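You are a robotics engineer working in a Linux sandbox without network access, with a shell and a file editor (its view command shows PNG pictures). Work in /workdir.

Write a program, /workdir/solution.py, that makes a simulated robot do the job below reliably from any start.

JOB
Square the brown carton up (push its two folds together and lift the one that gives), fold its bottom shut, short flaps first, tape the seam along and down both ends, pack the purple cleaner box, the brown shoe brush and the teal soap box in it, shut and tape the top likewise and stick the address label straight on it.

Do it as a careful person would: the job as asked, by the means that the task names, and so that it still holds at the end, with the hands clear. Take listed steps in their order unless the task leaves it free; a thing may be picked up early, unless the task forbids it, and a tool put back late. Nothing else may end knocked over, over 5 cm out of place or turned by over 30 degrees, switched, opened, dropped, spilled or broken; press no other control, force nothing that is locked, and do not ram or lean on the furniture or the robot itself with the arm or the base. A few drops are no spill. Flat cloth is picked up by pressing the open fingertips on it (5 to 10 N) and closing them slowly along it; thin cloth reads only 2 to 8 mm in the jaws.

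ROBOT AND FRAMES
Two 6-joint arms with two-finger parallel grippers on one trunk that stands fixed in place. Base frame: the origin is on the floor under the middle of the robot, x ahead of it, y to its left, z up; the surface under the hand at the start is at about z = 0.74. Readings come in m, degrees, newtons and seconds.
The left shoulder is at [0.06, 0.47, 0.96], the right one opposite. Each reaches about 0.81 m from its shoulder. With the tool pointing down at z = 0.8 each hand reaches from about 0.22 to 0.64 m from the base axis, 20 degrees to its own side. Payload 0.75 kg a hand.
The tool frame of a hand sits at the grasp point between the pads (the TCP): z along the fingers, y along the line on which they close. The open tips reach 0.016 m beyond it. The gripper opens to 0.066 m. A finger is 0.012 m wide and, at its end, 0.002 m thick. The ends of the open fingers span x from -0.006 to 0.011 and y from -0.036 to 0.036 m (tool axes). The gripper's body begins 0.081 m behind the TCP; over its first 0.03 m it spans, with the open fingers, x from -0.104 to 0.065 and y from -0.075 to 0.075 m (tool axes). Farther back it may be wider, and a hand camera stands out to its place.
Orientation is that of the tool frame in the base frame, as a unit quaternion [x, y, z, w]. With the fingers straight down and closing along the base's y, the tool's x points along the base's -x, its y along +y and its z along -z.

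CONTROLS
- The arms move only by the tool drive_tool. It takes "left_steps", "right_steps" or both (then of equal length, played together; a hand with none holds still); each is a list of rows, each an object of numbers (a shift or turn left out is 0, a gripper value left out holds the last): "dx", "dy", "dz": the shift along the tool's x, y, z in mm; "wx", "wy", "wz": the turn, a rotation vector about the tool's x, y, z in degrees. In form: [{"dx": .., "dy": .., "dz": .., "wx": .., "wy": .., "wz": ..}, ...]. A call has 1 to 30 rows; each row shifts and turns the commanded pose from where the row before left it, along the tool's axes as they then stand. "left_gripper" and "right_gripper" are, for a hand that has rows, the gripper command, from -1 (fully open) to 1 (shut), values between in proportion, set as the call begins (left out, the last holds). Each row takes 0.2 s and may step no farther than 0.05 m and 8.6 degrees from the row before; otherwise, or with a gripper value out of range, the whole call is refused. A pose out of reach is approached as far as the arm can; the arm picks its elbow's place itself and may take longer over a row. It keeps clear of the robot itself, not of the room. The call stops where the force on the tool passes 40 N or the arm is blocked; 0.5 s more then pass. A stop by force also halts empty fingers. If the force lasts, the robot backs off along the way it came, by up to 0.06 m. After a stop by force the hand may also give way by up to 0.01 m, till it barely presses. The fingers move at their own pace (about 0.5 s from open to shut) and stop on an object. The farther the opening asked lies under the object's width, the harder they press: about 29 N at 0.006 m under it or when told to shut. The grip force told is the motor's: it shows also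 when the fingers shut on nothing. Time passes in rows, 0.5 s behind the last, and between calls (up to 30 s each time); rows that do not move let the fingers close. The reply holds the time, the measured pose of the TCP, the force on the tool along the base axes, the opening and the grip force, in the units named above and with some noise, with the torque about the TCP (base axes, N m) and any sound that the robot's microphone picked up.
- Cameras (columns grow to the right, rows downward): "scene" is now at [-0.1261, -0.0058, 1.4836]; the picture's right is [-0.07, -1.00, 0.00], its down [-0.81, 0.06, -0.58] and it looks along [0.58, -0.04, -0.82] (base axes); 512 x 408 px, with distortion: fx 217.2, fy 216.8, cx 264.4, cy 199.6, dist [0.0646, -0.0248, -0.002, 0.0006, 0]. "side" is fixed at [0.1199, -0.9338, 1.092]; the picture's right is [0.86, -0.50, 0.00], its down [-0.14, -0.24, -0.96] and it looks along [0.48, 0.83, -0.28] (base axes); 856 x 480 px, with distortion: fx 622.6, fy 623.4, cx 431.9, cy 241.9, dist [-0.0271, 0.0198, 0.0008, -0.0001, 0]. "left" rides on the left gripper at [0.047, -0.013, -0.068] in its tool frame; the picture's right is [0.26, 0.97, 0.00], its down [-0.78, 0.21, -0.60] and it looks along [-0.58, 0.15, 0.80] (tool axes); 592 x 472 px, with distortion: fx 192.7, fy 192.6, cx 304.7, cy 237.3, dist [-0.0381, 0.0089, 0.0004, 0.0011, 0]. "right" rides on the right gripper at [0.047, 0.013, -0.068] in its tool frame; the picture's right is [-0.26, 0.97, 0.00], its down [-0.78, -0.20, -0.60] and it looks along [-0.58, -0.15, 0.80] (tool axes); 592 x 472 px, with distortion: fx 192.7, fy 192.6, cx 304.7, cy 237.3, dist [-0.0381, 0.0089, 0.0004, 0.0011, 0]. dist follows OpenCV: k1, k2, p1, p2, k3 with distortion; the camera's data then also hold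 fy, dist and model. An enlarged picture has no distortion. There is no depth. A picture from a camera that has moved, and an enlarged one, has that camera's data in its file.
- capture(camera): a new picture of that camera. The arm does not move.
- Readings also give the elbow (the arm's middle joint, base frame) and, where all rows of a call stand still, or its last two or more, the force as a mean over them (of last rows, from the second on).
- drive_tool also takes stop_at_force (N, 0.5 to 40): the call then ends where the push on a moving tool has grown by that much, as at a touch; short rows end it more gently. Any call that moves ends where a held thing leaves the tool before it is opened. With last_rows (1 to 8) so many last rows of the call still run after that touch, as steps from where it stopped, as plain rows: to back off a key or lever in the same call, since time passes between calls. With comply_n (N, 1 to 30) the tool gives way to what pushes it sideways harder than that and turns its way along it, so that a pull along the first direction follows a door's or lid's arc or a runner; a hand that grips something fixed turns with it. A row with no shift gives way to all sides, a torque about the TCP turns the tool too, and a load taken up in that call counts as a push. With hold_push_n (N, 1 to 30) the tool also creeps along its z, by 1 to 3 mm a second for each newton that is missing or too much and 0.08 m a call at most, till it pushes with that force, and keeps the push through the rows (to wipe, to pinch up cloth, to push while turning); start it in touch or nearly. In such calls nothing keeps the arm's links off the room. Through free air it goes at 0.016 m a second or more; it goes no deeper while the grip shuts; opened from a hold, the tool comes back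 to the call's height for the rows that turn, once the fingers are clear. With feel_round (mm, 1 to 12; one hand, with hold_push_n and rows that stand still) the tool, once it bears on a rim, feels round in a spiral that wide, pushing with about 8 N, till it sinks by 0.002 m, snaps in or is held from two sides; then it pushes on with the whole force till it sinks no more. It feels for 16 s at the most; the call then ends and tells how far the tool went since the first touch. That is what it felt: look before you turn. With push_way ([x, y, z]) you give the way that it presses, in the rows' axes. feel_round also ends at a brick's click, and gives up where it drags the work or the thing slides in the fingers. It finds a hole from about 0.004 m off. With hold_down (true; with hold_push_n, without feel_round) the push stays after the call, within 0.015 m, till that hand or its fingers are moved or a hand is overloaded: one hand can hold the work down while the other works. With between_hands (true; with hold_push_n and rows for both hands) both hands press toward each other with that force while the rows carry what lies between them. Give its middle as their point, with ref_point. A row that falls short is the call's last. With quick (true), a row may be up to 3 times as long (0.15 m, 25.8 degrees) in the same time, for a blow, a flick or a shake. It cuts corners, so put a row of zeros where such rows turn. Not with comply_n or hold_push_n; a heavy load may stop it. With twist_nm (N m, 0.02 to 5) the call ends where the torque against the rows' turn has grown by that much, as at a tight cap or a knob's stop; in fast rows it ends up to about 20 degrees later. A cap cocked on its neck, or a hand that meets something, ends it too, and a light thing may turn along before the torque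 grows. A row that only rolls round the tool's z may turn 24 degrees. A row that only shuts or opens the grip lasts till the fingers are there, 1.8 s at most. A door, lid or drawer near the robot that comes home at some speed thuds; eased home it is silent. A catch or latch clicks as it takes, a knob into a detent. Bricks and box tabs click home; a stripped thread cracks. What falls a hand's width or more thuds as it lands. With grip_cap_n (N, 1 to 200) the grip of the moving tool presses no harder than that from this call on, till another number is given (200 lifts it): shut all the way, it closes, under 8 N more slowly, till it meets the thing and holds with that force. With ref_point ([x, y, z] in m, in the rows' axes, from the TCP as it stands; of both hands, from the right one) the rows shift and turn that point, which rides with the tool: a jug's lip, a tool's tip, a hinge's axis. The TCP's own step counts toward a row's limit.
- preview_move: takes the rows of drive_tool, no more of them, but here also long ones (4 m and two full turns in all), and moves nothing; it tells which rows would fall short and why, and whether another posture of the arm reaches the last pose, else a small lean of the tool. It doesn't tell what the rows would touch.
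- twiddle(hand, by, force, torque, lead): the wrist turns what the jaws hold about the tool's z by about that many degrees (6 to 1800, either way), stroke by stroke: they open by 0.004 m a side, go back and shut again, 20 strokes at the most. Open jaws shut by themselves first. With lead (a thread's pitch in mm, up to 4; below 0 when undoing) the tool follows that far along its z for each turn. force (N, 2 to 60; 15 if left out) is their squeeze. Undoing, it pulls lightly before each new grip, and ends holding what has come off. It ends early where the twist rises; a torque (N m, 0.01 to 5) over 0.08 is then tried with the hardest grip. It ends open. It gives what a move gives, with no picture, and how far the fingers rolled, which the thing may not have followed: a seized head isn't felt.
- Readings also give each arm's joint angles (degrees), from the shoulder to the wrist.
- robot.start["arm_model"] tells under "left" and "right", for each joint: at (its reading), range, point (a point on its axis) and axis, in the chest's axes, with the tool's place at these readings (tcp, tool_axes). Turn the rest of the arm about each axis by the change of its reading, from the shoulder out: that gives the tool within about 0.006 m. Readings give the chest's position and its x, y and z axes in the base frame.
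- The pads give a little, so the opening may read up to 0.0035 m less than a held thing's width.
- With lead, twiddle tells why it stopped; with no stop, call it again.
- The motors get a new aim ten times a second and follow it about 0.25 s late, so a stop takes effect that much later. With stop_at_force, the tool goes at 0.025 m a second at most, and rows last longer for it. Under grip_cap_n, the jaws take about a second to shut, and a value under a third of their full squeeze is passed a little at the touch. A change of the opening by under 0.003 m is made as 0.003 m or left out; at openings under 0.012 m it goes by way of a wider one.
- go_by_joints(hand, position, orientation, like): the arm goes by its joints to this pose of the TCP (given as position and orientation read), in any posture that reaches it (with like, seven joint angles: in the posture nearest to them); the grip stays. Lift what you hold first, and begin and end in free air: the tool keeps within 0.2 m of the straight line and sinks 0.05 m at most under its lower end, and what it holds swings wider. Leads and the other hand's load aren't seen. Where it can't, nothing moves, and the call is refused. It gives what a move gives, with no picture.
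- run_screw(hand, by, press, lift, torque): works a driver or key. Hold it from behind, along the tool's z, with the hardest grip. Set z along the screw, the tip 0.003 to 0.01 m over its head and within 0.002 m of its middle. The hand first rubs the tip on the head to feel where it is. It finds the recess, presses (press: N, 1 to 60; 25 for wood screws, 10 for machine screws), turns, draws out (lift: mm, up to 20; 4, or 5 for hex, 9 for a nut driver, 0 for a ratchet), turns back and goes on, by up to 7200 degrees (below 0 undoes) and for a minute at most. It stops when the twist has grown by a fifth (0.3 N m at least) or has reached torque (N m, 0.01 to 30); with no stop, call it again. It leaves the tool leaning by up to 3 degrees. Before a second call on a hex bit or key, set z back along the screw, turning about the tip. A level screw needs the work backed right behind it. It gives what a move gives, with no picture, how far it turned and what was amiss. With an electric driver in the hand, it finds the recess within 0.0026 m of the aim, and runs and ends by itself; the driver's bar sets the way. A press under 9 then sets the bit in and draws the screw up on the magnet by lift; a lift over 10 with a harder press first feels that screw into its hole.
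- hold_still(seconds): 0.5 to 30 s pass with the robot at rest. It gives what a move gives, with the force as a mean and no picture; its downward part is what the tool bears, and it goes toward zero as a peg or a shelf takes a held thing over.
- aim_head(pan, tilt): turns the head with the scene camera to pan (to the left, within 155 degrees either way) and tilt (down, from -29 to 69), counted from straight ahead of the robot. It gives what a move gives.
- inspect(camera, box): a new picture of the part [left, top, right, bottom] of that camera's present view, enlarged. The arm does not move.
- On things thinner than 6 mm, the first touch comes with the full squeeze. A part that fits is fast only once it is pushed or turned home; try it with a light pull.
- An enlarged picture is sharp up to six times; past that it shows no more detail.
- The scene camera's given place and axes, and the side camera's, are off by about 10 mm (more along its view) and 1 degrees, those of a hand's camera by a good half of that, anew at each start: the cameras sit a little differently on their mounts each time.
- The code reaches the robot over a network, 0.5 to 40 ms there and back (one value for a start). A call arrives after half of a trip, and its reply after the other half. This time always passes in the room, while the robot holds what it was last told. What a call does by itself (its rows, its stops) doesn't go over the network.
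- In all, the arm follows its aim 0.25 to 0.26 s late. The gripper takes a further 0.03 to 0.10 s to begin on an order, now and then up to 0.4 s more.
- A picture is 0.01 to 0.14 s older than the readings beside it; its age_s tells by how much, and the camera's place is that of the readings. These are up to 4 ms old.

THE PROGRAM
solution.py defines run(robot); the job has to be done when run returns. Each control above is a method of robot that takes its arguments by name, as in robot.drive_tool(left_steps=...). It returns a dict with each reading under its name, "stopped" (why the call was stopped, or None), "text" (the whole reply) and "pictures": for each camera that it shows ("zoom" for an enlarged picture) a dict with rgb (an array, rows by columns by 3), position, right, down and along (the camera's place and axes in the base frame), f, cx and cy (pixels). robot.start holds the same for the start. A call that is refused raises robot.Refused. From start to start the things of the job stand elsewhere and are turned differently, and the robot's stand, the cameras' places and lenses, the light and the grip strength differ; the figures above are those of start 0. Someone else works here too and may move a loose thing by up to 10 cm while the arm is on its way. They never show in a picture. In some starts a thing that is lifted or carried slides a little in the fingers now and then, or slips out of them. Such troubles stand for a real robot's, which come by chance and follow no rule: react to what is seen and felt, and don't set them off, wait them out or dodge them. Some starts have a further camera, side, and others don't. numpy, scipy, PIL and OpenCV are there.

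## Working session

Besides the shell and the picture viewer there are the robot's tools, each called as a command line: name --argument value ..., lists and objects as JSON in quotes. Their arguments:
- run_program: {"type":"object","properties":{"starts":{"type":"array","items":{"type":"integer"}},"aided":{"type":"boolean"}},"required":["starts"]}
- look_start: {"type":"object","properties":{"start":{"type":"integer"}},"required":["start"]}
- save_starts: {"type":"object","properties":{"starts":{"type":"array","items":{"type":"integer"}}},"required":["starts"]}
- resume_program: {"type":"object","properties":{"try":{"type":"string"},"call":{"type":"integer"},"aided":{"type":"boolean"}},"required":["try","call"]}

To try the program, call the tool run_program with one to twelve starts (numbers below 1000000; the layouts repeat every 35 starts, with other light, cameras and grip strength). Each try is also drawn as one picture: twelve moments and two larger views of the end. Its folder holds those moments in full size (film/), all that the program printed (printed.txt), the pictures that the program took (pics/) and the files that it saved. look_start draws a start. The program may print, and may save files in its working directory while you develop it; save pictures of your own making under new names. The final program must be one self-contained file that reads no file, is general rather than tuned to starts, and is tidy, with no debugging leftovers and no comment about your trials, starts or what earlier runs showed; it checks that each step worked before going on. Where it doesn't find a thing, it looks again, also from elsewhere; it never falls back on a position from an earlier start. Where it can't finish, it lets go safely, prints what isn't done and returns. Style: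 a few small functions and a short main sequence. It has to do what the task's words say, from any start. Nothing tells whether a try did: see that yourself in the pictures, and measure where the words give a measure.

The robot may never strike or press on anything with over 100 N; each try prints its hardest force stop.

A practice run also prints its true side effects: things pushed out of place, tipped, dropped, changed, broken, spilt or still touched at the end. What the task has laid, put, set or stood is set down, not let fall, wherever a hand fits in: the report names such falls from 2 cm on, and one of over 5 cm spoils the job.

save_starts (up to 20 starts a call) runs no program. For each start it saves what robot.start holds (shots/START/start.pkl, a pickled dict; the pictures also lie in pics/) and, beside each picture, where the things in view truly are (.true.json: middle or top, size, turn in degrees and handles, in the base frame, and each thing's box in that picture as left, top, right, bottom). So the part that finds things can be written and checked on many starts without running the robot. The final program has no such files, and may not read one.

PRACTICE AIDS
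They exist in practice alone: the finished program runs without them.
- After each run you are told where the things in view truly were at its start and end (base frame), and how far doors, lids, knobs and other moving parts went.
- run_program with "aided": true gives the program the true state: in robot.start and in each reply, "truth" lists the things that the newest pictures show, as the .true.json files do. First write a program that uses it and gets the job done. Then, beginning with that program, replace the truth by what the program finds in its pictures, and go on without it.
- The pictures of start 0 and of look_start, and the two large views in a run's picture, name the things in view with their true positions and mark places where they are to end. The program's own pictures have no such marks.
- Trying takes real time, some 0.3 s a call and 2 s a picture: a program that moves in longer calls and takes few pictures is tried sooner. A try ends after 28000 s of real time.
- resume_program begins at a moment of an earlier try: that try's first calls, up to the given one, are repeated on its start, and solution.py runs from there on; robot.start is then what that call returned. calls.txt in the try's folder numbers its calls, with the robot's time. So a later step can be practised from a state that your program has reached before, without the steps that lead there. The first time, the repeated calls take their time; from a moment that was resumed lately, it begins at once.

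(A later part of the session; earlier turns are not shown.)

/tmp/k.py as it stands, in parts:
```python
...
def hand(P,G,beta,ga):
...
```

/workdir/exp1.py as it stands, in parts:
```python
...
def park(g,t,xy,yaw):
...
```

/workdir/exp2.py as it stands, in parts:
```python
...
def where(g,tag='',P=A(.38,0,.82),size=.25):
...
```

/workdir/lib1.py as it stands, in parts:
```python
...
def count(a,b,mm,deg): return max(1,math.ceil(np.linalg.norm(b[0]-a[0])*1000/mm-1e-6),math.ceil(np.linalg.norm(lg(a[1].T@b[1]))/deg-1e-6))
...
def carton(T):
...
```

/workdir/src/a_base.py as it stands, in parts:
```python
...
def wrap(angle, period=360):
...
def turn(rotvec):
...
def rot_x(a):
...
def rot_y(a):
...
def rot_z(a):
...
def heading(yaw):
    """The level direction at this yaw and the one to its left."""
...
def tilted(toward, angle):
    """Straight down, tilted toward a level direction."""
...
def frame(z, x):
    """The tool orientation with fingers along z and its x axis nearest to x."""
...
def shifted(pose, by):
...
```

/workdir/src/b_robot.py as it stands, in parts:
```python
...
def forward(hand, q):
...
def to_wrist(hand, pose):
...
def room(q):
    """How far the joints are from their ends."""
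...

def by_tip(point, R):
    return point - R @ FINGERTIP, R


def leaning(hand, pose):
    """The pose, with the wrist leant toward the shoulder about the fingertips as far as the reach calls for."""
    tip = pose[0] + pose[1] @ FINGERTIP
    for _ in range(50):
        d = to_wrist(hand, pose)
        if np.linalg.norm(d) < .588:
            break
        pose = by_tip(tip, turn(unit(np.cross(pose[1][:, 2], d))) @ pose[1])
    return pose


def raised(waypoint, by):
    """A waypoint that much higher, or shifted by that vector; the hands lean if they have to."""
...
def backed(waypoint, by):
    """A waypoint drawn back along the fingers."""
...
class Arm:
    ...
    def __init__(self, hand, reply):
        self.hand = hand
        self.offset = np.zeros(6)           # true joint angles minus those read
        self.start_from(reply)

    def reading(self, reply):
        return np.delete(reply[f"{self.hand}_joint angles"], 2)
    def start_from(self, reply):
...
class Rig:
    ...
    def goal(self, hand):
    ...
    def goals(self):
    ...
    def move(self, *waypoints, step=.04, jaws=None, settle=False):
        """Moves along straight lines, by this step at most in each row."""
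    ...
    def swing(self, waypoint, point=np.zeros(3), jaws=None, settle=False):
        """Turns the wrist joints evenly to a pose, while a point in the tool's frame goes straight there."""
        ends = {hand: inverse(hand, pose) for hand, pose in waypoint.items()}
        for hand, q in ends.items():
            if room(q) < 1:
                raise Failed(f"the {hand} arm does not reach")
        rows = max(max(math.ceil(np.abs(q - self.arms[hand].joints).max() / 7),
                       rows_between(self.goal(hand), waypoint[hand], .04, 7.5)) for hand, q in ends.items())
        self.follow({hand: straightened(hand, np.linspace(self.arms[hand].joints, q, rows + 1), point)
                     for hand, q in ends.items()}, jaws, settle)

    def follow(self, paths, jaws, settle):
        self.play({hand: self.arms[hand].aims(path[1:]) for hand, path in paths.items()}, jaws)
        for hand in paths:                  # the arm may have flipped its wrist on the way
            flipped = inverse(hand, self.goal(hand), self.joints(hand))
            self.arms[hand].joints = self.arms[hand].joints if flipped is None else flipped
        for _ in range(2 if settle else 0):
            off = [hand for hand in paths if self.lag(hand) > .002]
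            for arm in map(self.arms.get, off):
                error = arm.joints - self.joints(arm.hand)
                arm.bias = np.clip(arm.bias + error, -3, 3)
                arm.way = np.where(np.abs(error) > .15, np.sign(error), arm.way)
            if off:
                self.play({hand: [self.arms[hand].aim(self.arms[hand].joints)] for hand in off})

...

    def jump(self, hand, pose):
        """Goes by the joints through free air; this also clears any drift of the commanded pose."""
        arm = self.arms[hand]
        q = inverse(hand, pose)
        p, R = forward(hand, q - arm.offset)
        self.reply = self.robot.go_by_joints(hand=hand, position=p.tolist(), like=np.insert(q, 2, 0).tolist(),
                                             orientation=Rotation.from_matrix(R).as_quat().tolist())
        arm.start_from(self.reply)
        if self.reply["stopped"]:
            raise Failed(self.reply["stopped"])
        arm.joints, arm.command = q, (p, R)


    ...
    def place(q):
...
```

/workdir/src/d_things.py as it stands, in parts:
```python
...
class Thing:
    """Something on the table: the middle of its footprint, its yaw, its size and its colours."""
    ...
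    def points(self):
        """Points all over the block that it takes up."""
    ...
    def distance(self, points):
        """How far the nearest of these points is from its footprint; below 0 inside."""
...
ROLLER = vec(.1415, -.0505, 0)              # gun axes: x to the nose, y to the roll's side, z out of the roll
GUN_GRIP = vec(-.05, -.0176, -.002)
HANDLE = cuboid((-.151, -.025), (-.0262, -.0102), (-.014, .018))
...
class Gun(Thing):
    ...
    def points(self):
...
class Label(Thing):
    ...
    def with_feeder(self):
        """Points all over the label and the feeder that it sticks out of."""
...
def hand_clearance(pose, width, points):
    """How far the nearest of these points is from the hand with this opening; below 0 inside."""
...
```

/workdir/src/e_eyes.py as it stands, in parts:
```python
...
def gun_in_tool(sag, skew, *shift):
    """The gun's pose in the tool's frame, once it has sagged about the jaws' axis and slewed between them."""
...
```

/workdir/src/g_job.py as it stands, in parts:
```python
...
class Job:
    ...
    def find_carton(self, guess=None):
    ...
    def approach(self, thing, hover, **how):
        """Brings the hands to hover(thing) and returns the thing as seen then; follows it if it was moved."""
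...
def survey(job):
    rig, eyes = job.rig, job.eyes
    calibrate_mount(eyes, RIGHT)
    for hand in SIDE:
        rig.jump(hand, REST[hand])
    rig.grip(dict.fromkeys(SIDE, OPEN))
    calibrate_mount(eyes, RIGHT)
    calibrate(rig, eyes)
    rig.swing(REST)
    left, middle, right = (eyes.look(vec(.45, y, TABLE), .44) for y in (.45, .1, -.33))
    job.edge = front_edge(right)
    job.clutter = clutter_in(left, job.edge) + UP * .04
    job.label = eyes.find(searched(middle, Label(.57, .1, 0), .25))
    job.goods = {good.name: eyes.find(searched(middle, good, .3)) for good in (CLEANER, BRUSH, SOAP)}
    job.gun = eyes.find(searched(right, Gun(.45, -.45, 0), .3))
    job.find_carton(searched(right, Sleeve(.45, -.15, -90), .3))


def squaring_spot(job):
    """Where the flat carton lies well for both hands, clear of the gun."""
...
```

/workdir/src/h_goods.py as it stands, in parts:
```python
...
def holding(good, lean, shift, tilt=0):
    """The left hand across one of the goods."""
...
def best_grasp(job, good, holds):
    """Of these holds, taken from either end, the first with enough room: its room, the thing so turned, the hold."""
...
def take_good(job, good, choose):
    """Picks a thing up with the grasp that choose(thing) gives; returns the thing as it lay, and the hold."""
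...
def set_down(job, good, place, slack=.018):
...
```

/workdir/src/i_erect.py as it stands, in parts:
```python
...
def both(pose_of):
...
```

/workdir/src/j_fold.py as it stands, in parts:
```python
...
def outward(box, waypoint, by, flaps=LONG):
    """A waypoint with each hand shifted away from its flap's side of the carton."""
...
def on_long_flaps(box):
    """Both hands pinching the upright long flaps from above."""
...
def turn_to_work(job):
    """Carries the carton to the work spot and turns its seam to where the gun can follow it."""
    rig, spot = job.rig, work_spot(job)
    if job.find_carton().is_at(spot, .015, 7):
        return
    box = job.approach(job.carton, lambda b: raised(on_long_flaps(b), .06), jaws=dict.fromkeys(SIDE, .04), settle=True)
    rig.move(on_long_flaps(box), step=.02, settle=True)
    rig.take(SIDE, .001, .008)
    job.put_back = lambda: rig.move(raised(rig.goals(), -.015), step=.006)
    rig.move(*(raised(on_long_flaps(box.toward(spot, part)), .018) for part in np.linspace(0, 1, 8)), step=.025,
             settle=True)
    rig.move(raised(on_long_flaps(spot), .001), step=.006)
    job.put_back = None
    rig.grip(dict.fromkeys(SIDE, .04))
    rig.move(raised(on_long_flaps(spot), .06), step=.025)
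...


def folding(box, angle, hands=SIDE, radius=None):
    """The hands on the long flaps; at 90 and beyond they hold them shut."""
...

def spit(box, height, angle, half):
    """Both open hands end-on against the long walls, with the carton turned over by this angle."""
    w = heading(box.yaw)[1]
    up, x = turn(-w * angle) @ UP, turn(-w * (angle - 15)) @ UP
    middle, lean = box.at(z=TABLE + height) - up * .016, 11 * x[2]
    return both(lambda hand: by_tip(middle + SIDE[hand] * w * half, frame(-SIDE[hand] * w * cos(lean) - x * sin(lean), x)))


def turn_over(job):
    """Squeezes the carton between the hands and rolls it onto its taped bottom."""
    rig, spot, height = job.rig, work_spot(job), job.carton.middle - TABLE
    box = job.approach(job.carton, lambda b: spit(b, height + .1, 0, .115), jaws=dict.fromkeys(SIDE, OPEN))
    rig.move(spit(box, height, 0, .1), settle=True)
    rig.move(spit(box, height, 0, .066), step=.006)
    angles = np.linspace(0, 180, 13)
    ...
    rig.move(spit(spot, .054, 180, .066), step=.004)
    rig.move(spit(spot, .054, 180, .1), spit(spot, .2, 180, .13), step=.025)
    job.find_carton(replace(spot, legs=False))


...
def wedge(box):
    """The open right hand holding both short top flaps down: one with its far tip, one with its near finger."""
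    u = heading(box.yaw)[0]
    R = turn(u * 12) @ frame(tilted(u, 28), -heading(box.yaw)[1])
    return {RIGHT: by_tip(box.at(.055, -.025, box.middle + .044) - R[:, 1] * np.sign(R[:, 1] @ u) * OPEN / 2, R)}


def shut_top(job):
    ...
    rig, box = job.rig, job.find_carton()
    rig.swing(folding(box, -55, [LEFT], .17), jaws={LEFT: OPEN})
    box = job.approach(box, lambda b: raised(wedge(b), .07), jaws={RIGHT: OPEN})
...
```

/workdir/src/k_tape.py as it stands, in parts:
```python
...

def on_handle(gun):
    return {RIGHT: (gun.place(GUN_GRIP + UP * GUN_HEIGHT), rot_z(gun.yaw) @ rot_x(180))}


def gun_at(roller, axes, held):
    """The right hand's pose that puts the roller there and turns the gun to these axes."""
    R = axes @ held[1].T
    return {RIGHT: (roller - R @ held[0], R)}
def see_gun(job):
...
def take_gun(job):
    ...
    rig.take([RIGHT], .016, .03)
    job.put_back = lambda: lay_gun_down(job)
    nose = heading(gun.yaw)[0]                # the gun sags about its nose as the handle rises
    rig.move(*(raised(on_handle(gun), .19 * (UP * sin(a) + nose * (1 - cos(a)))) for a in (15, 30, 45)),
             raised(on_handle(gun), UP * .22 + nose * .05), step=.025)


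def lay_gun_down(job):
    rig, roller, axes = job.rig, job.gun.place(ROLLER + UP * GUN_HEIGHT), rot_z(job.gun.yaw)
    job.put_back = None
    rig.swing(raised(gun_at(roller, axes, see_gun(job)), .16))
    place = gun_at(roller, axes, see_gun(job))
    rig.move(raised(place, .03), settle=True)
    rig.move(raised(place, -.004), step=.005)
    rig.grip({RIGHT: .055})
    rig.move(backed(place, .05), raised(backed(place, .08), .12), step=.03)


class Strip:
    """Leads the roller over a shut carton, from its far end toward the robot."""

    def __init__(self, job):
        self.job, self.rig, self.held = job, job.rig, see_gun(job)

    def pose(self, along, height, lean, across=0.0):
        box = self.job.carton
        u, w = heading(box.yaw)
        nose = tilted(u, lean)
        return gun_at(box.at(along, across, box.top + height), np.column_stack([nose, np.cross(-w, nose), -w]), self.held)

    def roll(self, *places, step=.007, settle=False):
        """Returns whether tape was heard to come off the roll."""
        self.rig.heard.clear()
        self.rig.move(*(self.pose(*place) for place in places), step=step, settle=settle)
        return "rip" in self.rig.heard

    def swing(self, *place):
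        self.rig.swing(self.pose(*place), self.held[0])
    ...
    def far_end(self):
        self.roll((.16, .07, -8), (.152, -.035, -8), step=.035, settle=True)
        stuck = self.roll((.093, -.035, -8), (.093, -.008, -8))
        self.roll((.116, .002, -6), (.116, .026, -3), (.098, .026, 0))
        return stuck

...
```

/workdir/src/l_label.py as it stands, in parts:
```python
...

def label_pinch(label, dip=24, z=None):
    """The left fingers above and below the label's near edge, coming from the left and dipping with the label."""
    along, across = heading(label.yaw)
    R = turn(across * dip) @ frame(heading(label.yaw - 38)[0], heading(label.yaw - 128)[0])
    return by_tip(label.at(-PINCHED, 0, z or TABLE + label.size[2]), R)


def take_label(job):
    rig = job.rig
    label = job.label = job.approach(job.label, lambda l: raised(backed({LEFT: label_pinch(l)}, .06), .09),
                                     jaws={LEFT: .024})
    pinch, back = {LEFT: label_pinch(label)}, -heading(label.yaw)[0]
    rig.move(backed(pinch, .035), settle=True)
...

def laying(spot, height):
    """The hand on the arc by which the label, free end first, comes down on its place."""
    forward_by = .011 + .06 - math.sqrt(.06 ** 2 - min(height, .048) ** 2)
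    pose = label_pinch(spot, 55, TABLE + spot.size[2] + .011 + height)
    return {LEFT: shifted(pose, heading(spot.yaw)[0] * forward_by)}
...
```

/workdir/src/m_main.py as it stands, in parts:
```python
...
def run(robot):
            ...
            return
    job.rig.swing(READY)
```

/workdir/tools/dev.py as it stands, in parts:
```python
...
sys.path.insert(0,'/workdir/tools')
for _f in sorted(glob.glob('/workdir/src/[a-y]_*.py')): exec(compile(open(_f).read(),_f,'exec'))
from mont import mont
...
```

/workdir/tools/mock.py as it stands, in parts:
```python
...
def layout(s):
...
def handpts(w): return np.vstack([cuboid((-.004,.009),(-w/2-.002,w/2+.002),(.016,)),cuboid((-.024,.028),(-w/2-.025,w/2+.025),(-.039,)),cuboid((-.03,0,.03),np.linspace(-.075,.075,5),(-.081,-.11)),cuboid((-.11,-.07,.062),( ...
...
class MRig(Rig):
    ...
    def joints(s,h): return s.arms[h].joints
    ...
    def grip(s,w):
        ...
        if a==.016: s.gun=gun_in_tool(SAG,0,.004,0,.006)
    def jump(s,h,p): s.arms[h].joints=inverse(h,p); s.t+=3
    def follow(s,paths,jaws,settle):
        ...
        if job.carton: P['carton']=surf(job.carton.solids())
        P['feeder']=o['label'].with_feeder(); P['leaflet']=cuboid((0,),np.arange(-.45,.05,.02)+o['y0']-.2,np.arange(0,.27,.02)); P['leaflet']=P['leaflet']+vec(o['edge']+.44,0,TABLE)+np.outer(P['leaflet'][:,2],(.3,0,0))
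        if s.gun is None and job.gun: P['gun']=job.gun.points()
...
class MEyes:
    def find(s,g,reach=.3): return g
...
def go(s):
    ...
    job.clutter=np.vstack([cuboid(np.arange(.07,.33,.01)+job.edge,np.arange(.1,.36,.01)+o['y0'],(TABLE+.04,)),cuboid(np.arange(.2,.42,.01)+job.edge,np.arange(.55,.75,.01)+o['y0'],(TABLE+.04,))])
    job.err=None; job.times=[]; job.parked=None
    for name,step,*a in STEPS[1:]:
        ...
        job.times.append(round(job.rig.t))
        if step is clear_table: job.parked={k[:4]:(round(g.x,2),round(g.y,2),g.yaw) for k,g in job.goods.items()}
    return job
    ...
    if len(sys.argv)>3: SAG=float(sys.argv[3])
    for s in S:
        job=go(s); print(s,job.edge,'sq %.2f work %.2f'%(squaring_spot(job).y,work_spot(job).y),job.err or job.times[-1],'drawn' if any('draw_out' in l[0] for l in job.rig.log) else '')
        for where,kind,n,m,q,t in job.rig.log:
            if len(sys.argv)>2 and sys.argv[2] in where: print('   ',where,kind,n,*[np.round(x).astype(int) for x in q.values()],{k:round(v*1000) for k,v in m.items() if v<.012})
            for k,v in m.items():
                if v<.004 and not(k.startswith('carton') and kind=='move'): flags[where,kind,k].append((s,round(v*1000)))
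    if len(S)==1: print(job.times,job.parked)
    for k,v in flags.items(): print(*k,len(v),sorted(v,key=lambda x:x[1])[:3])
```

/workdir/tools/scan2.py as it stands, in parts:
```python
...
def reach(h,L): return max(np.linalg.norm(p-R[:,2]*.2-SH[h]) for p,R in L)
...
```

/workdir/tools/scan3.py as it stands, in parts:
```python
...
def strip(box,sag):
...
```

```bash
cd /workdir; cat > tools/ed.py <<'E'
def sub(f,a,b,n=1):
    f='/workdir/src/'+f if '/' not in f else f
    import glob; f=glob.glob(f+'*')[0] if not f.endswith('.py') else f
    s=open(f).read(); assert s.count(a)==n,(f,a,s.count(a)); open(f,'w').write(s.replace(a,b))
def func(f,name,new):
    """replaces a top-level def/class (or a method, if name has leading spaces)"""
    import glob,re; f=glob.glob('/workdir/src/'+f+'*')[0]; s=open(f).read(); ind=len(name)-len(name.lstrip()); name=name.strip()
    m=re.search(r'^'+' '*ind+r'(def|class) '+name+r'\b',s,re.M); assert m,name
    e=re.search(r'\n+(?= {0,%d}\S)'%ind,s[m.end():]); end=m.end()+e.start() if e else len(s.rstrip('\n'))
    if new: s=s[:m.start()]+new.strip('\n')+s[end:]
    else: s=s[:m.start()]+s[end:].lstrip('\n')
    open(f,'w').write(s)
E
cd tools; python - <<'E'
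from ed import *
func('b','inverse','''
def inverse(hand, pose, near=None, flipped=False):
    """The joint angles for a pose, or None out of reach. Near, if given, decides on the wrist's posture."""
    d, s = to_wrist(hand, pose), -SIDE[hand]
    span = np.linalg.norm(d)
    if not .1 < span < UPPER_ARM + FOREARM - .002:
        return None
    pan, dip = np.degrees([math.atan2(d[1], d[0]), math.acos(d[2] / span)])
    upper = dip - math.degrees(math.acos((UPPER_ARM ** 2 + span ** 2 - FOREARM ** 2) / (2 * UPPER_ARM * span)))
    fore = dip + math.degrees(math.acos((FOREARM ** 2 + span ** 2 - UPPER_ARM ** 2) / (2 * FOREARM * span)))
    M = (rot_z(pan) @ rot_y(fore)).T @ pose[1]
    wrist = np.degrees([s * math.atan2(M[1, 2], M[0, 2]), math.acos(np.clip(M[2, 2], -1, 1)),
                        s * math.atan2(M[2, 1], -M[2, 0])])
    q = vec(s * pan, upper - KINK, fore - upper + KINK, *wrist)
    postures = q, wrap(q * vec(1, 1, 1, 1, -1, 1) + vec(0, 0, 0, 180, 0, 180))
    if near is None:
        return postures[flipped]
    return min((near + wrap(k - near) for k in postures), key=lambda k: np.abs(k - near).sum())
''')
sub('b','def leaning(hand, pose):','def leaning(hand, pose, span=.588):')
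sub('b','if np.linalg.norm(d) < .588:','if np.linalg.norm(d) < span:')
sub('b','''        self.start_from(reply)

    def reading''','''        self.flipped = False                # whether the wrist is to bend upward
        self.start_from(reply)

    def reading''')
sub('b','ends = {hand: inverse(hand, pose) for','ends = {hand: inverse(hand, pose, flipped=self.arms[hand].flipped) for')
sub('b','''            flipped = inverse(hand, self.goal(hand), self.joints(hand))
            self.arms[hand].joints = self.arms[hand].joints if flipped is None else flipped
''','''            q = inverse(hand, self.goal(hand), self.joints(hand))
            self.arms[hand].joints = self.arms[hand].joints if q is None else q
''')
sub('b','def jump(self, hand, pose):','def jump(self, hand, pose, flipped=False):')
sub('b','''        q = inverse(hand, pose)
        p, R = forward(hand, q - arm.offset)''','''        q, arm.flipped = inverse(hand, pose, flipped=flipped), flipped
        p, R = forward(hand, q - arm.offset)''')
sub('d','GUN_GRIP = vec(-.05, -.0176, -.002)','GUN_GRIP = vec(-.044, -.0176, -.005)')
func('k','on_handle','''
def on_handle(gun):
    """The right hand over the gun's handle, camera toward the nose; a little askew if the wrist turns no farther."""
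    pose = gun.place(GUN_GRIP + UP * GUN_HEIGHT), rot_z(gun.yaw) @ rot_x(180)
    q = inverse(RIGHT, pose)
    return {RIGHT: pose if q is None else forward(RIGHT, np.r_[q[:5], np.clip(q[5], -167, 167)])}
''')
func('k','lay_gun_down','''
def lay_gun_down(job):
    """Sets the gun's nose where it lay, and lowers the handle about it."""
    rig, R = job.rig, on_handle(job.gun)[RIGHT][1]
    job.put_back = None
    roller = see_gun(job)[0]
    rig.swing(gun_at(job.gun.place(ROLLER + UP * .1), R, (roller, np.eye(3))), roller)
    roller, axes = see_gun(job)
    sag = math.degrees(math.asin(axes[2, 0]))
    ends = [job.gun.place(GUN_GRIP + UP * GUN_HEIGHT) + R @ rot_y(sag) @ roller * vec(1, 1, 0) + UP * height
            for height in (.03, 0, -.002, -.002)]
    path = [{RIGHT: (end - R @ rot_y(sag * part) @ roller, R)} for end, part in zip(ends, (0, 0, .5, 1))]
    rig.move(path[0], settle=True)
    rig.move(*path[1:], step=.01)
    rig.grip({RIGHT: .055})
    rig.move(raised(path[-1], .16), step=.03)
''')
func('k','    pose','''
    def pose(self, along, height, lean, across=0.0):
        """The roller at this place over the top; the handle leans toward the robot, more if the reach calls for it."""
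        box = self.job.carton
        u, w = heading(box.yaw)
        for more in range(0, 20, 2):
            nose = tilted(u, lean + more)
            axes = np.column_stack([nose, np.cross(-w, nose), -w])
            pose = gun_at(box.at(along, across, box.top + height), axes, self.held)[RIGHT]
            if along < 0 or np.linalg.norm(to_wrist(RIGHT, pose)) < .597:
                break
        return {RIGHT: leaning(RIGHT, pose, .599)}
''')
sub('k','self.roll((.16, .07, -8), (.152, -.035, -8), step=.035, settle=True)','self.roll((.15, .06, 0), (.147, -.035, -4), step=.035, settle=True)')
sub('k','(.116, .002, -6), (.116, .026, -3), (.098, .026, 0))','(.116, .002, -5), (.116, .026, 0), (.098, .026, 0))')
sub('l','def label_pinch(label, dip=24, z=None):','def label_pinch(label, dip=24, z=None):')
sub('l','frame(heading(label.yaw - 38)[0], heading(label.yaw - 128)[0])','frame(heading(label.yaw - 45)[0], heading(label.yaw - 135)[0])')
sub('l','''    label = job.label = job.approach(job.label, lambda l: raised(backed({LEFT: label_pinch(l)}, .06), .09),
                                     jaws={LEFT: .024})
''','''    rig.jump(LEFT, shifted(label_pinch(job.label), vec(-.08, .08, .2)), flipped=True)
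    label = job.label = job.approach(job.label, lambda l: raised(backed({LEFT: label_pinch(l)}, .06), .09),
                                     jaws={LEFT: .024})
''')
sub('l','label_pinch(spot, 55, TABLE + spot.size[2] + .011 + height)','label_pinch(spot, 56, TABLE + spot.size[2] + .015 + height)')
sub('l','forward_by = .011 + .06','forward_by = .014 + .06')
sub('m','job.rig.swing(READY)','for hand in SIDE:\n        job.rig.jump(hand, READY[hand])')
sub('/workdir/tools/mock.py',"def jump(s,h,p): s.arms[h].joints=inverse(h,p); s.t+=3","def jump(s,h,p,flipped=False): s.arms[h].joints=inverse(h,p,flipped=flipped); s.arms[h].flipped=flipped; s.t+=3")
E
python - <<'E'
from mock import *
box=Box(.348,-.03,-20,legs=False)
def clr(a,b,wa,wb):
    return min(hand_clearance(a,wa,handpts(wb)@b[1].T+b[0]),hand_clearance(b,wb,handpts(wa)@a[1].T+a[0]))
u=heading(box.yaw)[0]
for yaw in (-15,-30):
  box=Box(.348+(-15-yaw)*.006,-.03,yaw,legs=False); u=heading(box.yaw)[0]
  for flip in(0,180):
    W=wedge(box)[RIGHT]; W=by_tip(W[0]+W[1]@FINGERTIP,W[1]@rot_z(flip)); print('wedge q',np.round(inverse(RIGHT,W)))
    for sh in(0,.03,.05):
        print(yaw,flip,sh,[round(1000*clr(shifted(folding(box,a,[LEFT])[LEFT],u*sh),W,OPEN,OPEN)) for a in(-20,0,20,40,55)], np.linalg.norm(to_wrist(LEFT,shifted(folding(box,100,[LEFT])[LEFT],u*sh))))
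E
```

```text
wedge q [ 64.  32.  95. -39.  43.  18.]
-15 0 0 [33, 23, 2, -9, -13] 0.46334715415315975
-15 0 0.03 [44, 23, 6, -3, -2] 0.4901289166058076
-15 0 0.05 [44, 32, 19, 15, 11] 0.508183235963253
wedge q [  63.   31.   96.  -39.   42. -161.]
-15 180 0 [58, 40, 33, 33, 29] 0.46334715415315975
-15 180 0.03 [63, 55, 37, 41, 39] 0.4901289166058076
-15 180 0.05 [73, 55, 47, 41, 39] 0.508183235963253
wedge q [ 56.  42.  75. -34.  54.  18.]
-30 0 0 [33, 23, 2, -9, -13] 0.5826115023139565
-30 0 0.03 [44, 23, 6, -3, -2] 0.6125011173755982
-30 0 0.05 [44, 32, 19, 15, 11] 0.6324333347409647
wedge q [  56.   41.   77.  -35.   53. -161.]
-30 180 0 [58, 40, 33, 33, 29] 0.5826115023139565
-30 180 0.03 [63, 55, 37, 41, 39] 0.6125011173755982
-30 180 0.05 [73, 55, 47, 41, 39] 0.6324333347409647
```

```bash
cd /workdir/tools; python - <<'E'
from ed import *
func('g','work_spot','''
def work_spot(job, legs):
    """Where the carton stands on its top flaps or on its bottom, with room for the gun and for the left hand."""
    feeder = job.label.with_feeder()
    for y in np.arange(-.085 if legs else -.03, -.11, -.01):
        spot = Box(job.edge + .108, y, np.interp(job.edge, (.23, .33), (-21, -30)), legs=legs)
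        gun_lane = Thing(*spot.at(.135)[:2], spot.yaw, (.1, .08, 0))
        room_for_hand = legs or min(hand_clearance(label_pinch(job.label), .03, spot.points()),
                                    hand_clearance(spit(spot, .054, 180, .09)[LEFT], OPEN, feeder)) > .012
        if room_for_hand and min(spot.distance(feeder), gun_lane.distance(feeder)) > .02:
            break
    return spot
''')
sub('j','rig, spot = job.rig, work_spot(job)','rig, spot = job.rig, work_spot(job, legs=True)')
sub('j','job.rig, work_spot(job), job.carton.middle','job.rig, work_spot(job, legs=False), job.carton.middle')
sub('j','''    rig.move(spit(spot, .054, 180, .1), spit(spot, .2, 180, .13), step=.025)
    job.find_carton(replace(spot, legs=False))''','''    rig.move(spit(spot, .056, 180, .092), spit(spot, .13, 180, .098), spit(spot, .2, 180, .12), step=.025)
    job.find_carton(spot)''')
sub('j','R = turn(u * 12) @ frame(tilted(u, 28), -heading(box.yaw)[1])','R = turn(u * 8) @ frame(tilted(u, 28), heading(box.yaw)[1])')
sub('/workdir/tools/mock.py',"'sq %.2f work %.2f'%(squaring_spot(job).y,work_spot(job).y)","'sq %.2f work %.2f %.2f'%(squaring_spot(job).y,work_spot(job,True).y,work_spot(job,False).y)")
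sub('/workdir/tools/mock.py',"""    for s in S:
        job=go(s); print""","""    import multiprocessing as mp
    def one(s):
        job=go(s); job.rig.job=None; job.rig.o=None; job.rig=type('R',(),{})(); return job
    def work(s):
        job=go(s); return (job.edge,job.label,job.gun,job.err,job.times,job.parked,job.rig.log)
    for s,r in zip(S,mp.Pool(2).map(work,S)):
        job=Job.__new__(Job); job.rig=MEyes(); job.edge,job.label,job.gun,job.err,job.times,job.parked,job.rig.log=r; print""")
sub('/workdir/tools/mock.py',"""            for k,v in m.items():
""","""            for k,v in m.items():
                if (where.split(':')[0],k[:-1]) in(('take_good','goods'),('slide_flat','table'),('feel_table','table'),('square_up','table'),('take_gun','gun'),('lay_gun_down','gun'),('draw_out','goods')) and kind=='move': continue
""")
E
time python mock.py "range(35)" 2>&1 | cut -c1-200
```

```text
0 0.23 sq -0.11 work -0.09 -0.03 591 
1 0.23 sq 0.03 work -0.09 -0.03 588 
2 0.23 sq -0.07 work -0.09 -0.10 591 drawn
3 0.23 sq -0.11 work -0.09 -0.04 590 
4 0.23 sq -0.11 work -0.09 -0.03 593 
5 0.23000000000000004 sq 0.03 work -0.09 -0.03 586 
6 0.33 sq -0.11 work -0.09 -0.10 shut and tape the bottom: the left arm does not reach @ seal_bottom:33 shut_bottom:91 approach:22 drawn
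7 0.23000000000000004 sq -0.02 work -0.09 -0.03 598 drawn
8 0.23 sq -0.05 work -0.09 -0.10 581 
9 0.23 sq -0.11 work -0.09 -0.06 576 
10 0.23 sq -0.11 work -0.09 -0.03 601 drawn
11 0.23 sq 0.02 work -0.09 -0.10 576 
12 0.28 sq -0.09 work -0.09 -0.10 turn it over: the left arm does not reach @ turn_over:116 drawn
13 0.23 sq -0.05 work -0.09 -0.03 593 
14 0.23 sq -0.11 work -0.09 -0.03 591 
15 0.23 sq 0.01 work -0.09 -0.03 583 
16 0.23 sq -0.11 work -0.09 -0.05 587 
17 0.23 sq -0.08 work -0.09 -0.10 583 
18 0.23 sq -0.02 work -0.09 -0.10 582 
19 0.23000000000000004 sq -0.11 work -0.09 -0.05 595 
20 0.23 sq -0.11 work -0.09 -0.05 592 
21 0.23 sq -0.06 work -0.09 -0.06 585 
22 0.23 sq -0.11 work -0.09 -0.05 589 
23 0.23 sq -0.11 work -0.09 -0.03 596 
24 0.28 sq -0.06 work -0.09 -0.10 turn it over: the left arm does not reach @ turn_over:116 
25 0.23 sq -0.11 work -0.09 -0.03 592 
26 0.28 sq -0.05 work -0.09 -0.10 turn it over: the left arm does not reach @ turn_over:116 
27 0.23 sq 0.01 work -0.09 -0.03 590 drawn
28 0.28 sq -0.11 work -0.09 -0.04 584 
29 0.28 sq -0.09 work -0.09 -0.10 turn it over: the left arm does not reach @ turn_over:116 drawn
30 0.23 sq -0.11 work -0.09 -0.05 600 drawn
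31 0.28 sq -0.11 work -0.09 -0.03 585 
32 0.28 sq -0.11 work -0.09 -0.03 587 
33 0.23 sq -0.11 work -0.09 -0.03 600 drawn
34 0.23 sq -0.11 work -0.09 -0.08 594 
near_end:100 swing cartonG 64 [(2, -2), (8, -2), (11, -2)]
turn_over:117 move clutterl 2 [(0, -3), (14, 0)]
shut_top:179 swing hands 30 [(0, -12), (1, -12), (4, -12)]
take_label:22 move feederl 30 [(0, -10), (1, -10), (2, -10)]
take_label:24 move feederl 30 [(0, -2), (1, -2), (2, -2)]
stick_label:53 move hands 30 [(0, 2), (1, 2), (2, 2)]
stick_label:54 move hands 30 [(0, 4), (1, 4), (2, 4)]
take_gun:30 move leafletG 4 [(17, -5), (17, -5), (2, -3)]
lay_gun_down:46 move leafletG 2 [(2, -2), (2, -2)]
turn_over:116 move feederl 5 [(2, -6), (17, -2), (18, -2)]
turn_over:117 move feederl 5 [(2, -8), (17, -3), (18, -3)]
set_down:70 move goodsl 3 [(11, -13), (21, -10), (17, -9)]
set_down:75 move goodsl 3 [(11, 3), (17, 3), (21, 3)]
turn_over:115 move limitl 4 [(12, 3), (24, 3), (26, 3)]
take_good:59 move feederl 2 [(23, 3), (20, 4)]
take_label:21 move clutterl 1 [(21, 2)]
take_label:22 move clutterl 1 [(21, 2)]
turn_over:109 move feederl 1 [(29, 1)]
turn_over:110 move feederl 1 [(29, -2)]
turn_over:113 move feederl 1 [(29, 3)]
turn_over:115 move feederl 1 [(29, -9)]
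real	1m50.408s
user	3m15.230s
sys	0m0.264s
```

```bash
cd /workdir/tools; python - <<'E'
from mock import *
def spit2(box, height, angle, half,off):
    w = heading(box.yaw)[1]
    up, x = turn(-w * angle) @ UP, turn(-w * (angle +off)) @ UP
    middle, lean = box.at(z=TABLE + height) - up * .016, 11 * x[2]
    return both(lambda hand: by_tip(middle + SIDE[hand] * w * half, frame(-SIDE[hand] * w * cos(lean) - x * sin(lean), x)))
for x,y,yaw in((.338,-.03,-21),(.338,-.08,-12),(.388,-.03,-25),(.388,-.1,-25),(.388,-.07,-18),(.438,-.03,-30),(.438,-.085,-30),(.438,-.06,-22)):
    b=Box(x,y,yaw)
    print(x,y,yaw,*[np.round(inverse(h,spit2(b,hh,a,.066,8)[h])[2:]).astype(int) for h in SIDE for a,hh in((0,.121),(90,.195),(180,.054))])
E
```

```text
0.338 -0.03 -21 [96 94 74 30] [ 89  96  83 -51] [  94   95   74 -153] [140 158  72  -5] [140 148  73 -88] [138 159  77 173]
0.338 -0.08 -12 [ 99 108  64  26] [ 93 107  73 -55] [  97  110   65 -157] [141 131  75  -3] [139 123  79 -81] [139 132  78 173]
0.388 -0.03 -25 [76 86 79 41] [ 67  91  88 -39] [  75   86   78 -141] [134 158  68  -4] [134 148  70 -86] [132 159  72 175]
0.388 -0.1 -25 [62 88 74 50] [ 50  93  82 -30] [  60   88   74 -133] [142 146  75  -5] [141 136  76 -85] [140 147  79 172]
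0.388 -0.07 -18 [81 94 70 39] [ 73  97  79 -42] [  79   95   70 -144] [135 138  71  -1] [133 129  75 -80] [133 139  74 176]
0.438 -0.03 -30 [46 79 87 57] [ 21  89  95 -15] [  43   80   87 -125] [128 160  63  -3] [128 151  66 -86] [126 161  67 176]Traceback (most recent call last):
  File "<stdin>", line 9, in <module>
TypeError: 'NoneType' object is not subscriptable
```

```bash
cd /workdir/tools; cat > /tmp/s4.py <<'E'
import sys; sys.path.insert(0,'/workdir/tools')
from mock import *
import dev
def spit2(box, height, angle, half,off):
    w = heading(box.yaw)[1]
    up, x = turn(-w * angle) @ UP, turn(-w * (angle +off)) @ UP
    middle, lean = box.at(z=TABLE + height) - up * .016, 11 * x[2]
    return by_tip(middle + w * half, frame(-w * cos(lean) - x * sin(lean), x))
def gunspan(b,sag):
    u,w=heading(b.yaw); p,R=gun_in_tool(sag,0,0,0,.006); held=(p+R@ROLLER,R); m=0
    for along,h,lean in((.15,.06,0),(.093,-.008,-8),(.116,.026,0),(-.14,.02,68)):
        nose=tilted(u,lean); m=max(m,np.linalg.norm(to_wrist(RIGHT,gun_at(b.at(along,0,b.top+h),np.column_stack([nose,np.cross(-w,nose),-w]),held)[RIGHT])))
    return m
def leftm(pose):
    q=inverse(LEFT,pose); return min(.6-np.linalg.norm(to_wrist(LEFT,pose)),room(q)/400)
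def margins(o,b,off):
    f=o['label'].with_feeder(); lane=Thing(*b.at(.135)[:2], b.yaw, (.1, .08, 0))
    m={'gun':.612-gunspan(b,40),'box':b.distance(f)-.005,'lane':lane.distance(f)-.005+b.legs}
    if b.legs: m['hand']=min(hand_clearance(spit2(b,.121,0,h,off),OPEN,f) for h in(.066,.095)); m['left']=min(leftm(folding(b,100,[LEFT])[LEFT]),leftm(on_long_flaps(b)[LEFT]),leftm(spit2(b,.195,60,.066,off)))
    else:
        m['hand']=min(hand_clearance(spit2(b,.054,180,h,off),OPEN,f) for h in(.066,.095)); m['pinch']=hand_clearance(label_pinch(o['label']),.03,b.points())
        soap=replace(SOAP,x=b.at(.056,.017)[0],y=b.at(.056,.017)[1],yaw=b.yaw); cl=replace(CLEANER,x=b.at(0,-.041)[0],y=b.at(0,-.041)[1],yaw=b.yaw)
        m['left']=min(leftm(spit2(b,.054,180,.066,off)),leftm(spit2(b,.195,110,.066,off)),leftm(folding(b,100,[LEFT])[LEFT])); m['soap']=leftm(holding(soap,28,-.012))+.01; m['clean']=leftm(holding(cl,15,0,15))+.01
    return m
off=float(sys.argv[1])
for s in range(35):
    o=layout(s); r=[]
    for legs in(True,False):
        C=[Box(o['edge']+.108,y,yaw,legs=legs) for y in np.arange(-.12,.021,.02) for yaw in range(-32,-11,4)]
        M=[margins(o,b,off) for b in C]; i=np.argmax([min(m.values()) for m in M]); k=min(M[i],key=M[i].get)
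        r.append('%.2f %d %s %d'%(C[i].y,C[i].yaw,k,M[i][k]*1000))
    print(s,'%.2f'%o['edge'],'(%.3f %.2f)'%(o['label'].x-o['edge'],o['label'].y),*r,sep=' | ')
E
python /tmp/s4.py 15 > /tmp/a.txt & python /tmp/s4.py 28 > /tmp/b.txt; wait; paste /tmp/a.txt <(cut -d'|' -f4- /tmp/b.txt)
```

```text
0 | 0.23 | (0.370 0.02) | -0.04 -24 left 63 | -0.06 -24 left 38	 -0.04 -24 left 59 | -0.06 -32 left 25
1 | 0.23 | (0.333 0.17) | -0.12 -12 gun 51 | -0.08 -16 hand 33	 -0.12 -12 hand 42 | -0.10 -24 left 20
2 | 0.23 | (0.288 0.16) | -0.06 -12 hand 27 | -0.10 -12 clean 17	 -0.04 -12 hand 14 | 0.02 -12 left 8
3 | 0.23 | (0.316 0.04) | -0.12 -12 hand 44 | -0.08 -16 hand 31	 -0.08 -12 gun 38 | -0.10 -24 left 20
4 | 0.23 | (0.321 0.05) | -0.12 -12 hand 43 | -0.06 -20 hand 34	 -0.10 -12 hand 42 | -0.08 -28 hand 23
5 | 0.23 | (0.365 0.17) | -0.12 -16 left 60 | -0.06 -20 left 38	 -0.12 -12 gun 51 | -0.08 -28 left 24
6 | 0.33 | (0.289 0.08) | 0.00 -32 gun 3 | 0.00 -24 gun 9	 0.02 -32 gun -5 | -0.02 -24 left 14
7 | 0.23 | (0.337 0.12) | -0.12 -12 gun 51 | -0.08 -16 left 33	 -0.10 -12 gun 45 | -0.10 -24 left 20
8 | 0.23 | (0.322 0.17) | -0.12 -12 hand 45 | -0.08 -16 hand 29	 -0.12 -12 hand 36 | -0.10 -24 left 20
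9 | 0.23 | (0.310 0.04) | -0.12 -12 hand 42 | -0.08 -16 pinch 25	 -0.08 -12 hand 35 | -0.10 -24 left 20
10 | 0.23 | (0.306 0.08) | -0.12 -12 hand 42 | -0.04 -16 left 24	 -0.06 -12 gun 31 | -0.08 -24 left 14
11 | 0.23 | (0.330 0.19) | -0.12 -12 gun 51 | -0.08 -16 left 33	 -0.12 -12 hand 42 | -0.10 -24 left 20
12 | 0.28 | (0.306 0.13) | -0.12 -16 hand 21 | -0.06 -12 hand 26	 -0.12 -12 gun 12 | -0.06 -20 left 20
13 | 0.23 | (0.325 0.07) | -0.12 -12 hand 50 | -0.08 -16 hand 33	 -0.10 -12 hand 39 | -0.10 -24 left 20
14 | 0.23 | (0.351 -0.01) | -0.12 -16 left 60 | -0.06 -24 pinch 36	 -0.10 -16 gun 58 | -0.06 -32 left 25
15 | 0.23 | (0.343 0.19) | -0.12 -12 gun 51 | -0.08 -16 left 33	 -0.12 -12 hand 48 | -0.08 -28 left 24
16 | 0.23 | (0.306 0.03) | -0.12 -12 hand 39 | -0.08 -16 hand 28	 -0.10 -12 hand 33 | -0.10 -24 left 20
17 | 0.23 | (0.314 0.14) | -0.10 -12 hand 42 | -0.08 -12 left 23	 -0.06 -12 gun 31 | -0.10 -24 hand 11
18 | 0.23 | (0.314 0.15) | -0.10 -12 hand 41 | -0.08 -12 left 23	 -0.06 -12 hand 30 | -0.08 -24 hand 12
19 | 0.23 | (0.306 0.03) | -0.12 -12 hand 39 | -0.08 -16 hand 28	 -0.10 -12 hand 33 | -0.10 -24 left 20
20 | 0.23 | (0.324 0.05) | -0.12 -12 hand 47 | -0.08 -16 pinch 30	 -0.10 -12 hand 42 | -0.08 -28 hand 23
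21 | 0.23 | (0.316 0.14) | -0.10 -12 hand 44 | -0.04 -16 left 24	 -0.08 -12 hand 32 | -0.08 -24 hand 11
22 | 0.23 | (0.315 0.01) | -0.12 -12 hand 42 | -0.08 -16 box 30	 -0.12 -12 hand 40 | -0.08 -28 hand 23
23 | 0.23 | (0.317 0.10) | -0.12 -12 hand 47 | -0.02 -20 left 29	 -0.08 -12 hand 35 | -0.10 -24 hand 18
24 | 0.28 | (0.306 0.13) | -0.12 -16 hand 21 | -0.06 -12 hand 26	 -0.12 -12 gun 12 | -0.06 -20 left 20
25 | 0.23 | (0.306 0.08) | -0.12 -12 hand 42 | -0.04 -16 left 24	 -0.06 -12 gun 31 | -0.08 -24 left 14
26 | 0.28 | (0.310 0.16) | -0.12 -16 hand 21 | -0.06 -12 hand 25	 -0.12 -16 hand 21 | -0.06 -20 left 20
27 | 0.23 | (0.336 0.18) | -0.12 -12 gun 51 | -0.08 -16 left 33	 -0.12 -12 hand 44 | -0.10 -28 hand 20
28 | 0.28 | (0.306 0.03) | -0.06 -24 hand 30 | -0.06 -20 hand 22	 -0.12 -16 hand 21 | -0.06 -24 left 24
29 | 0.28 | (0.287 0.03) | -0.12 -16 hand 21 | -0.08 -12 clean 14	 -0.08 -16 gun 14 | -0.06 -20 box 18
30 | 0.23 | (0.306 0.03) | -0.12 -12 hand 39 | -0.08 -16 hand 28	 -0.10 -12 hand 33 | -0.10 -24 left 20
31 | 0.28 | (0.320 0.04) | -0.08 -24 hand 35 | -0.04 -20 box 33	 -0.02 -28 hand 28 | -0.04 -24 left 25
32 | 0.28 | (0.328 0.06) | -0.08 -24 hand 36 | -0.02 -20 box 37	 -0.04 -24 gun 28 | 0.00 -28 left 25
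33 | 0.23 | (0.306 0.08) | -0.12 -12 hand 42 | -0.04 -16 left 24	 -0.06 -12 gun 31 | -0.08 -24 left 14
34 | 0.23 | (0.333 -0.02) | -0.12 -12 box 50 | -0.10 -24 soap 23	 -0.12 -12 box 50 | -0.10 -28 left 23
```

```bash
cd /workdir/tools; python - <<'E'
from ed import *
func('g','work_spot','''
def work_spot(job, legs):
    """Where the carton stands on its top flaps or on its bottom: in reach of both hands, clear of the feeder."""
    obstacles = np.vstack([job.obstacles(job.carton), job.gun.points()])
    grip, axes = gun_in_tool(40, 0, 0, 0, .006)

    def margin(box):
        turning = spit(box, box.middle - TABLE, 0, .08) if legs else spit(box, .054, 180, .08)
        left = [turning[LEFT], spit(box, .195, 90, .066)[LEFT], folding(box, 100)[LEFT]]
        left += [on_long_flaps(box)[LEFT]] if legs else [packing_pose(box, good) for good in (CLEANER, SOAP)]
        right = [rolling(box, (grip + axes @ ROLLER, axes), *place) for place in ((.116, .026, 0), (-.14, .02, 68))]
        gun_lane = Thing(*box.at(.135)[:2], box.yaw, (.1, .08, 0))
        return min(.025, *(spare_reach(LEFT, pose) for pose in left), *(spare_reach(RIGHT, pose) for pose in right),
                   *(hand_clearance(pose, OPEN, obstacles) for pose in turning.values()), box.distance(obstacles) - .005,
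                   legs + min(gun_lane.distance(obstacles), hand_clearance(label_pinch(job.label), .03, box.points())))

    spots = [Box(job.edge + .108, y, yaw, legs=legs) for y in np.arange(-.11, .02, .02) for yaw in range(-32, -11, 4)]
    return max(spots, key=lambda box: margin(box) - abs(box.yaw + 20) * 2e-4 - abs(box.y + .05 + .03 * legs) * .02)
''')
sub('b','''def by_tip(point, R):''','''def spare_reach(hand, pose):
    """Roughly how much farther the arm could go before it is stretched or a joint is at its end."""
    return min(.6 - np.linalg.norm(to_wrist(hand, pose)), room(inverse(hand, pose)) / 400)


def by_tip(point, R):''')
func('k','    pose','''
    def pose(self, along, height, lean, across=0.0):
        """The handle leans more than asked where the reach calls for it."""
        for more in range(0, 20, 2):
            pose = rolling(self.job.carton, self.held, along, height, lean + more, across)
            if along < 0 or np.linalg.norm(to_wrist(RIGHT, pose)) < .597:
                break
        return {RIGHT: leaning(RIGHT, pose, .599)}
''')
func('k','gun_at','''
def rolling(box, held, along, height, lean, across=0.0):
    """The right hand's pose with the roller at this place over the top, and the handle leant toward the robot."""
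    u, w = heading(box.yaw)
    nose = tilted(u, lean)
    R = np.column_stack([nose, np.cross(-w, nose), -w]) @ held[1].T
    return box.at(along, across, box.top + height) - R @ held[0], R
''')
sub('k','rig.swing(gun_at(job.gun.place(ROLLER + UP * .1), R, (roller, np.eye(3))), roller)','rig.swing({RIGHT: (job.gun.place(ROLLER + UP * .1) - R @ roller, R)}, roller)')
sub('k','UP * .22 + nose * .05','UP * .22 + nose * .035')
func('j','spit','''
def spit(box, height, angle, half):
    """Both open hands end-on against the long walls, with the carton turned over by this angle."""
    w = heading(box.yaw)[1]
    middle = box.at(z=TABLE + height) - turn(-w * angle) @ UP * .016

    def pose(hand):
        x = turn(-w * (angle + 15 * SIDE[hand])) @ UP
        lean = 11 * x[2]
        return by_tip(middle + SIDE[hand] * w * half, frame(-SIDE[hand] * w * cos(lean) - x * sin(lean), x))

    return both(pose)
''')
sub('j','rig.swing(folding(box, -55, [LEFT], .17), jaws={LEFT: OPEN})','''rig.move(outward(box, outward(box, raised(rig.goals(), .02), .04), .02, SHORT))
    rig.swing(folding(box, -55, [LEFT], .17), jaws={LEFT: OPEN})''')
func('h','pack','''
def packing_pose(box, good):
    (along, across), hold, tilt = PACKING[good.name]
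    spot = replace(good, x=box.at(along, across)[0], y=box.at(along, across)[1], yaw=box.yaw)
    return shifted(holding(spot, *hold, tilt), UP * (.01 + .02 * sin(tilt)))


def pack(job, name):
    hold = PACKING[name][1]
    job.goods[name] = job.eyes.find(job.goods[name])
    if best_grasp(job, job.goods[name], [hold])[0] < .002:
        park(job, name)
    good, _ = take_good(job, job.goods[name], lambda thing: best_grasp(job, thing, [hold]))
    job.rig.move(raised({LEFT: job.rig.goal(LEFT)}, .05))
    set_down(job, good, {LEFT: leaning(LEFT, packing_pose(job.find_carton(), good), .598)}, slack=.009)
    del job.goods[name]
''')
s=open('mock.py').read()
a=s.index("    def one(s):"); b=s.index("    def work(s):")
s=s[:a]+s[b:]
s=s.replace("return (job.edge,job.label,job.gun,job.err,job.times,job.parked,job.rig.log)","return (job.edge,job.label,job.gun,job.err,job.times,job.parked,job.rig.log,job.spots)")
s=s.replace("job.parked,job.rig.log=r;","job.parked,job.rig.log,spots=r;").replace("'sq %.2f work %.2f %.2f'%(squaring_spot(job).y,work_spot(job,True).y,work_spot(job,False).y)","'sq %.2f'%squaring_spot(job).y,spots")
s=s.replace("job.err=None;","job.err=None; job.spots=[];").replace("        if step is clear_table:","        if step in(turn_to_work,turn_over): job.spots.append((round(float(job.carton.y),2),job.carton.yaw))\n        if step is clear_table:")
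s=s.replace("('draw_out','goods'))","('draw_out','goods'),('set_down','goods'))").replace("P['feeder']=o['label'].with_feeder();","P['feeder']=o['label'].with_feeder() if 'label' not in where[0] else Thing(*o['label'].at(.038)[:2],o['label'].yaw,(.118,.12,.075)).points();")
open('mock.py','w').write(s)
E
time python mock.py "range(35)" 2>&1 | cut -c1-200
```

```text
0 0.23 sq -0.11 [(-0.09, -20), (-0.09, -24)] 593 
1 0.23 sq 0.03 [(-0.09, -20), (-0.05, -20)] 590 
2 0.23 sq -0.07 [(-0.07, -12), (-0.09, -16)] 594 drawn
3 0.23 sq -0.11 [(-0.09, -20), (-0.07, -20)] 593 
4 0.23 sq -0.11 [(-0.09, -20), (-0.07, -20)] 596 
5 0.23000000000000004 sq 0.03 [(-0.07, -20), (-0.01, -20)] 586 
6 0.33 sq -0.11 [(-0.07, -20), (-0.01, -20)] shut and tape the top: the right arm does not reach @ seal_top:38 shut_top:186 approach:22 drawn
7 0.23000000000000004 sq -0.02 [(-0.09, -20), (-0.05, -20)] 600 drawn
8 0.23 sq -0.05 [(-0.09, -20), (-0.05, -20)] 581 
9 0.23 sq -0.11 [(-0.09, -20), (-0.07, -20)] 578 
10 0.23 sq -0.11 [(-0.07, -20), (-0.05, -16)] 603 drawn
11 0.23 sq 0.02 [(-0.09, -20), (-0.03, -20)] 576 
12 0.28 sq -0.09 [(-0.07, -16), (-0.05, -12)] shut and tape the top: the right arm does not reach @ seal_top:38 shut_top:186 approach:22 drawn
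13 0.23 sq -0.05 [(-0.09, -20), (-0.05, -20)] 595 
14 0.23 sq -0.11 [(-0.09, -20), (-0.07, -20)] 594 
15 0.23 sq 0.01 [(-0.09, -20), (-0.05, -20)] 584 
16 0.23 sq -0.11 [(-0.09, -20), (-0.07, -20)] 589 
17 0.23 sq -0.08 [(-0.09, -16), (-0.07, -16)] 585 
18 0.23 sq -0.02 [(-0.09, -16), (-0.05, -16)] 582 
19 0.23000000000000004 sq -0.11 [(-0.09, -20), (-0.07, -16)] 598 
20 0.23 sq -0.11 [(-0.09, -20), (-0.07, -20)] 594 
21 0.23 sq -0.06 [(-0.05, -20), (-0.05, -16)] 586 
22 0.23 sq -0.11 [(-0.09, -20), (-0.09, -20)] 590 
23 0.23 sq -0.11 [(-0.09, -20), (-0.03, -20)] 598 
24 0.28 sq -0.06 [(-0.07, -16), (-0.05, -12)] shut and tape the top: the right arm does not reach @ seal_top:38 shut_top:186 approach:22 
25 0.23 sq -0.11 [(-0.07, -20), (-0.05, -16)] 594 
26 0.28 sq -0.05 [(-0.07, -16), (-0.05, -12)] shut and tape the top: the right arm does not reach @ seal_top:38 shut_top:186 approach:22 
27 0.23 sq 0.01 [(-0.09, -20), (-0.03, -20)] 591 drawn
28 0.28 sq -0.11 [(-0.09, -20), (-0.05, -20)] 587 
29 0.28 sq -0.09 [(-0.09, -16), (-0.07, -16)] shut and tape the top: the right arm does not reach @ seal_top:38 shut_top:186 approach:22 drawn
30 0.23 sq -0.11 [(-0.09, -20), (-0.07, -20)] 602 drawn
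31 0.28 sq -0.11 [(-0.09, -20), (-0.05, -20)] 589 
32 0.28 sq -0.11 [(-0.09, -20), (-0.05, -20)] 590 
33 0.23 sq -0.11 [(-0.07, -20), (-0.05, -16)] 602 drawn
34 0.23 sq -0.11 [(-0.09, -20), (-0.09, -28)] 594 
near_end:98 swing cartonG 65 [(2, -3), (17, -2), (19, -2)]
stick_label:53 move hands 30 [(0, 2), (1, 2), (2, 2)]
stick_label:54 move hands 30 [(0, 4), (1, 4), (2, 4)]
take_gun:32 move leafletG 5 [(17, -5), (17, -5), (2, -3)]
lay_gun_down:48 move leafletG 2 [(2, -2), (2, -2)]
stick_label:52 move limitl 1 [(5, 2)]
stick_label:56 move limitl 1 [(5, 2)]
take_good:59 move feederl 2 [(23, 3), (20, 4)]
take_label:21 move clutterl 1 [(21, 2)]
take_label:22 move clutterl 1 [(21, 2)]
shut_top:186 swing limitr 3 [(28, 3), (31, 3), (32, 3)]
turn_over:122 move platformr 1 [(34, -6)]
shut_top:192 move stepr 1 [(34, 1)]
hold_shut:84 move stepr 1 [(34, 0)]
seam:94 move stepr 1 [(34, -23)]
real	2m5.264s
user	3m38.377s
sys	0m0.226s
```

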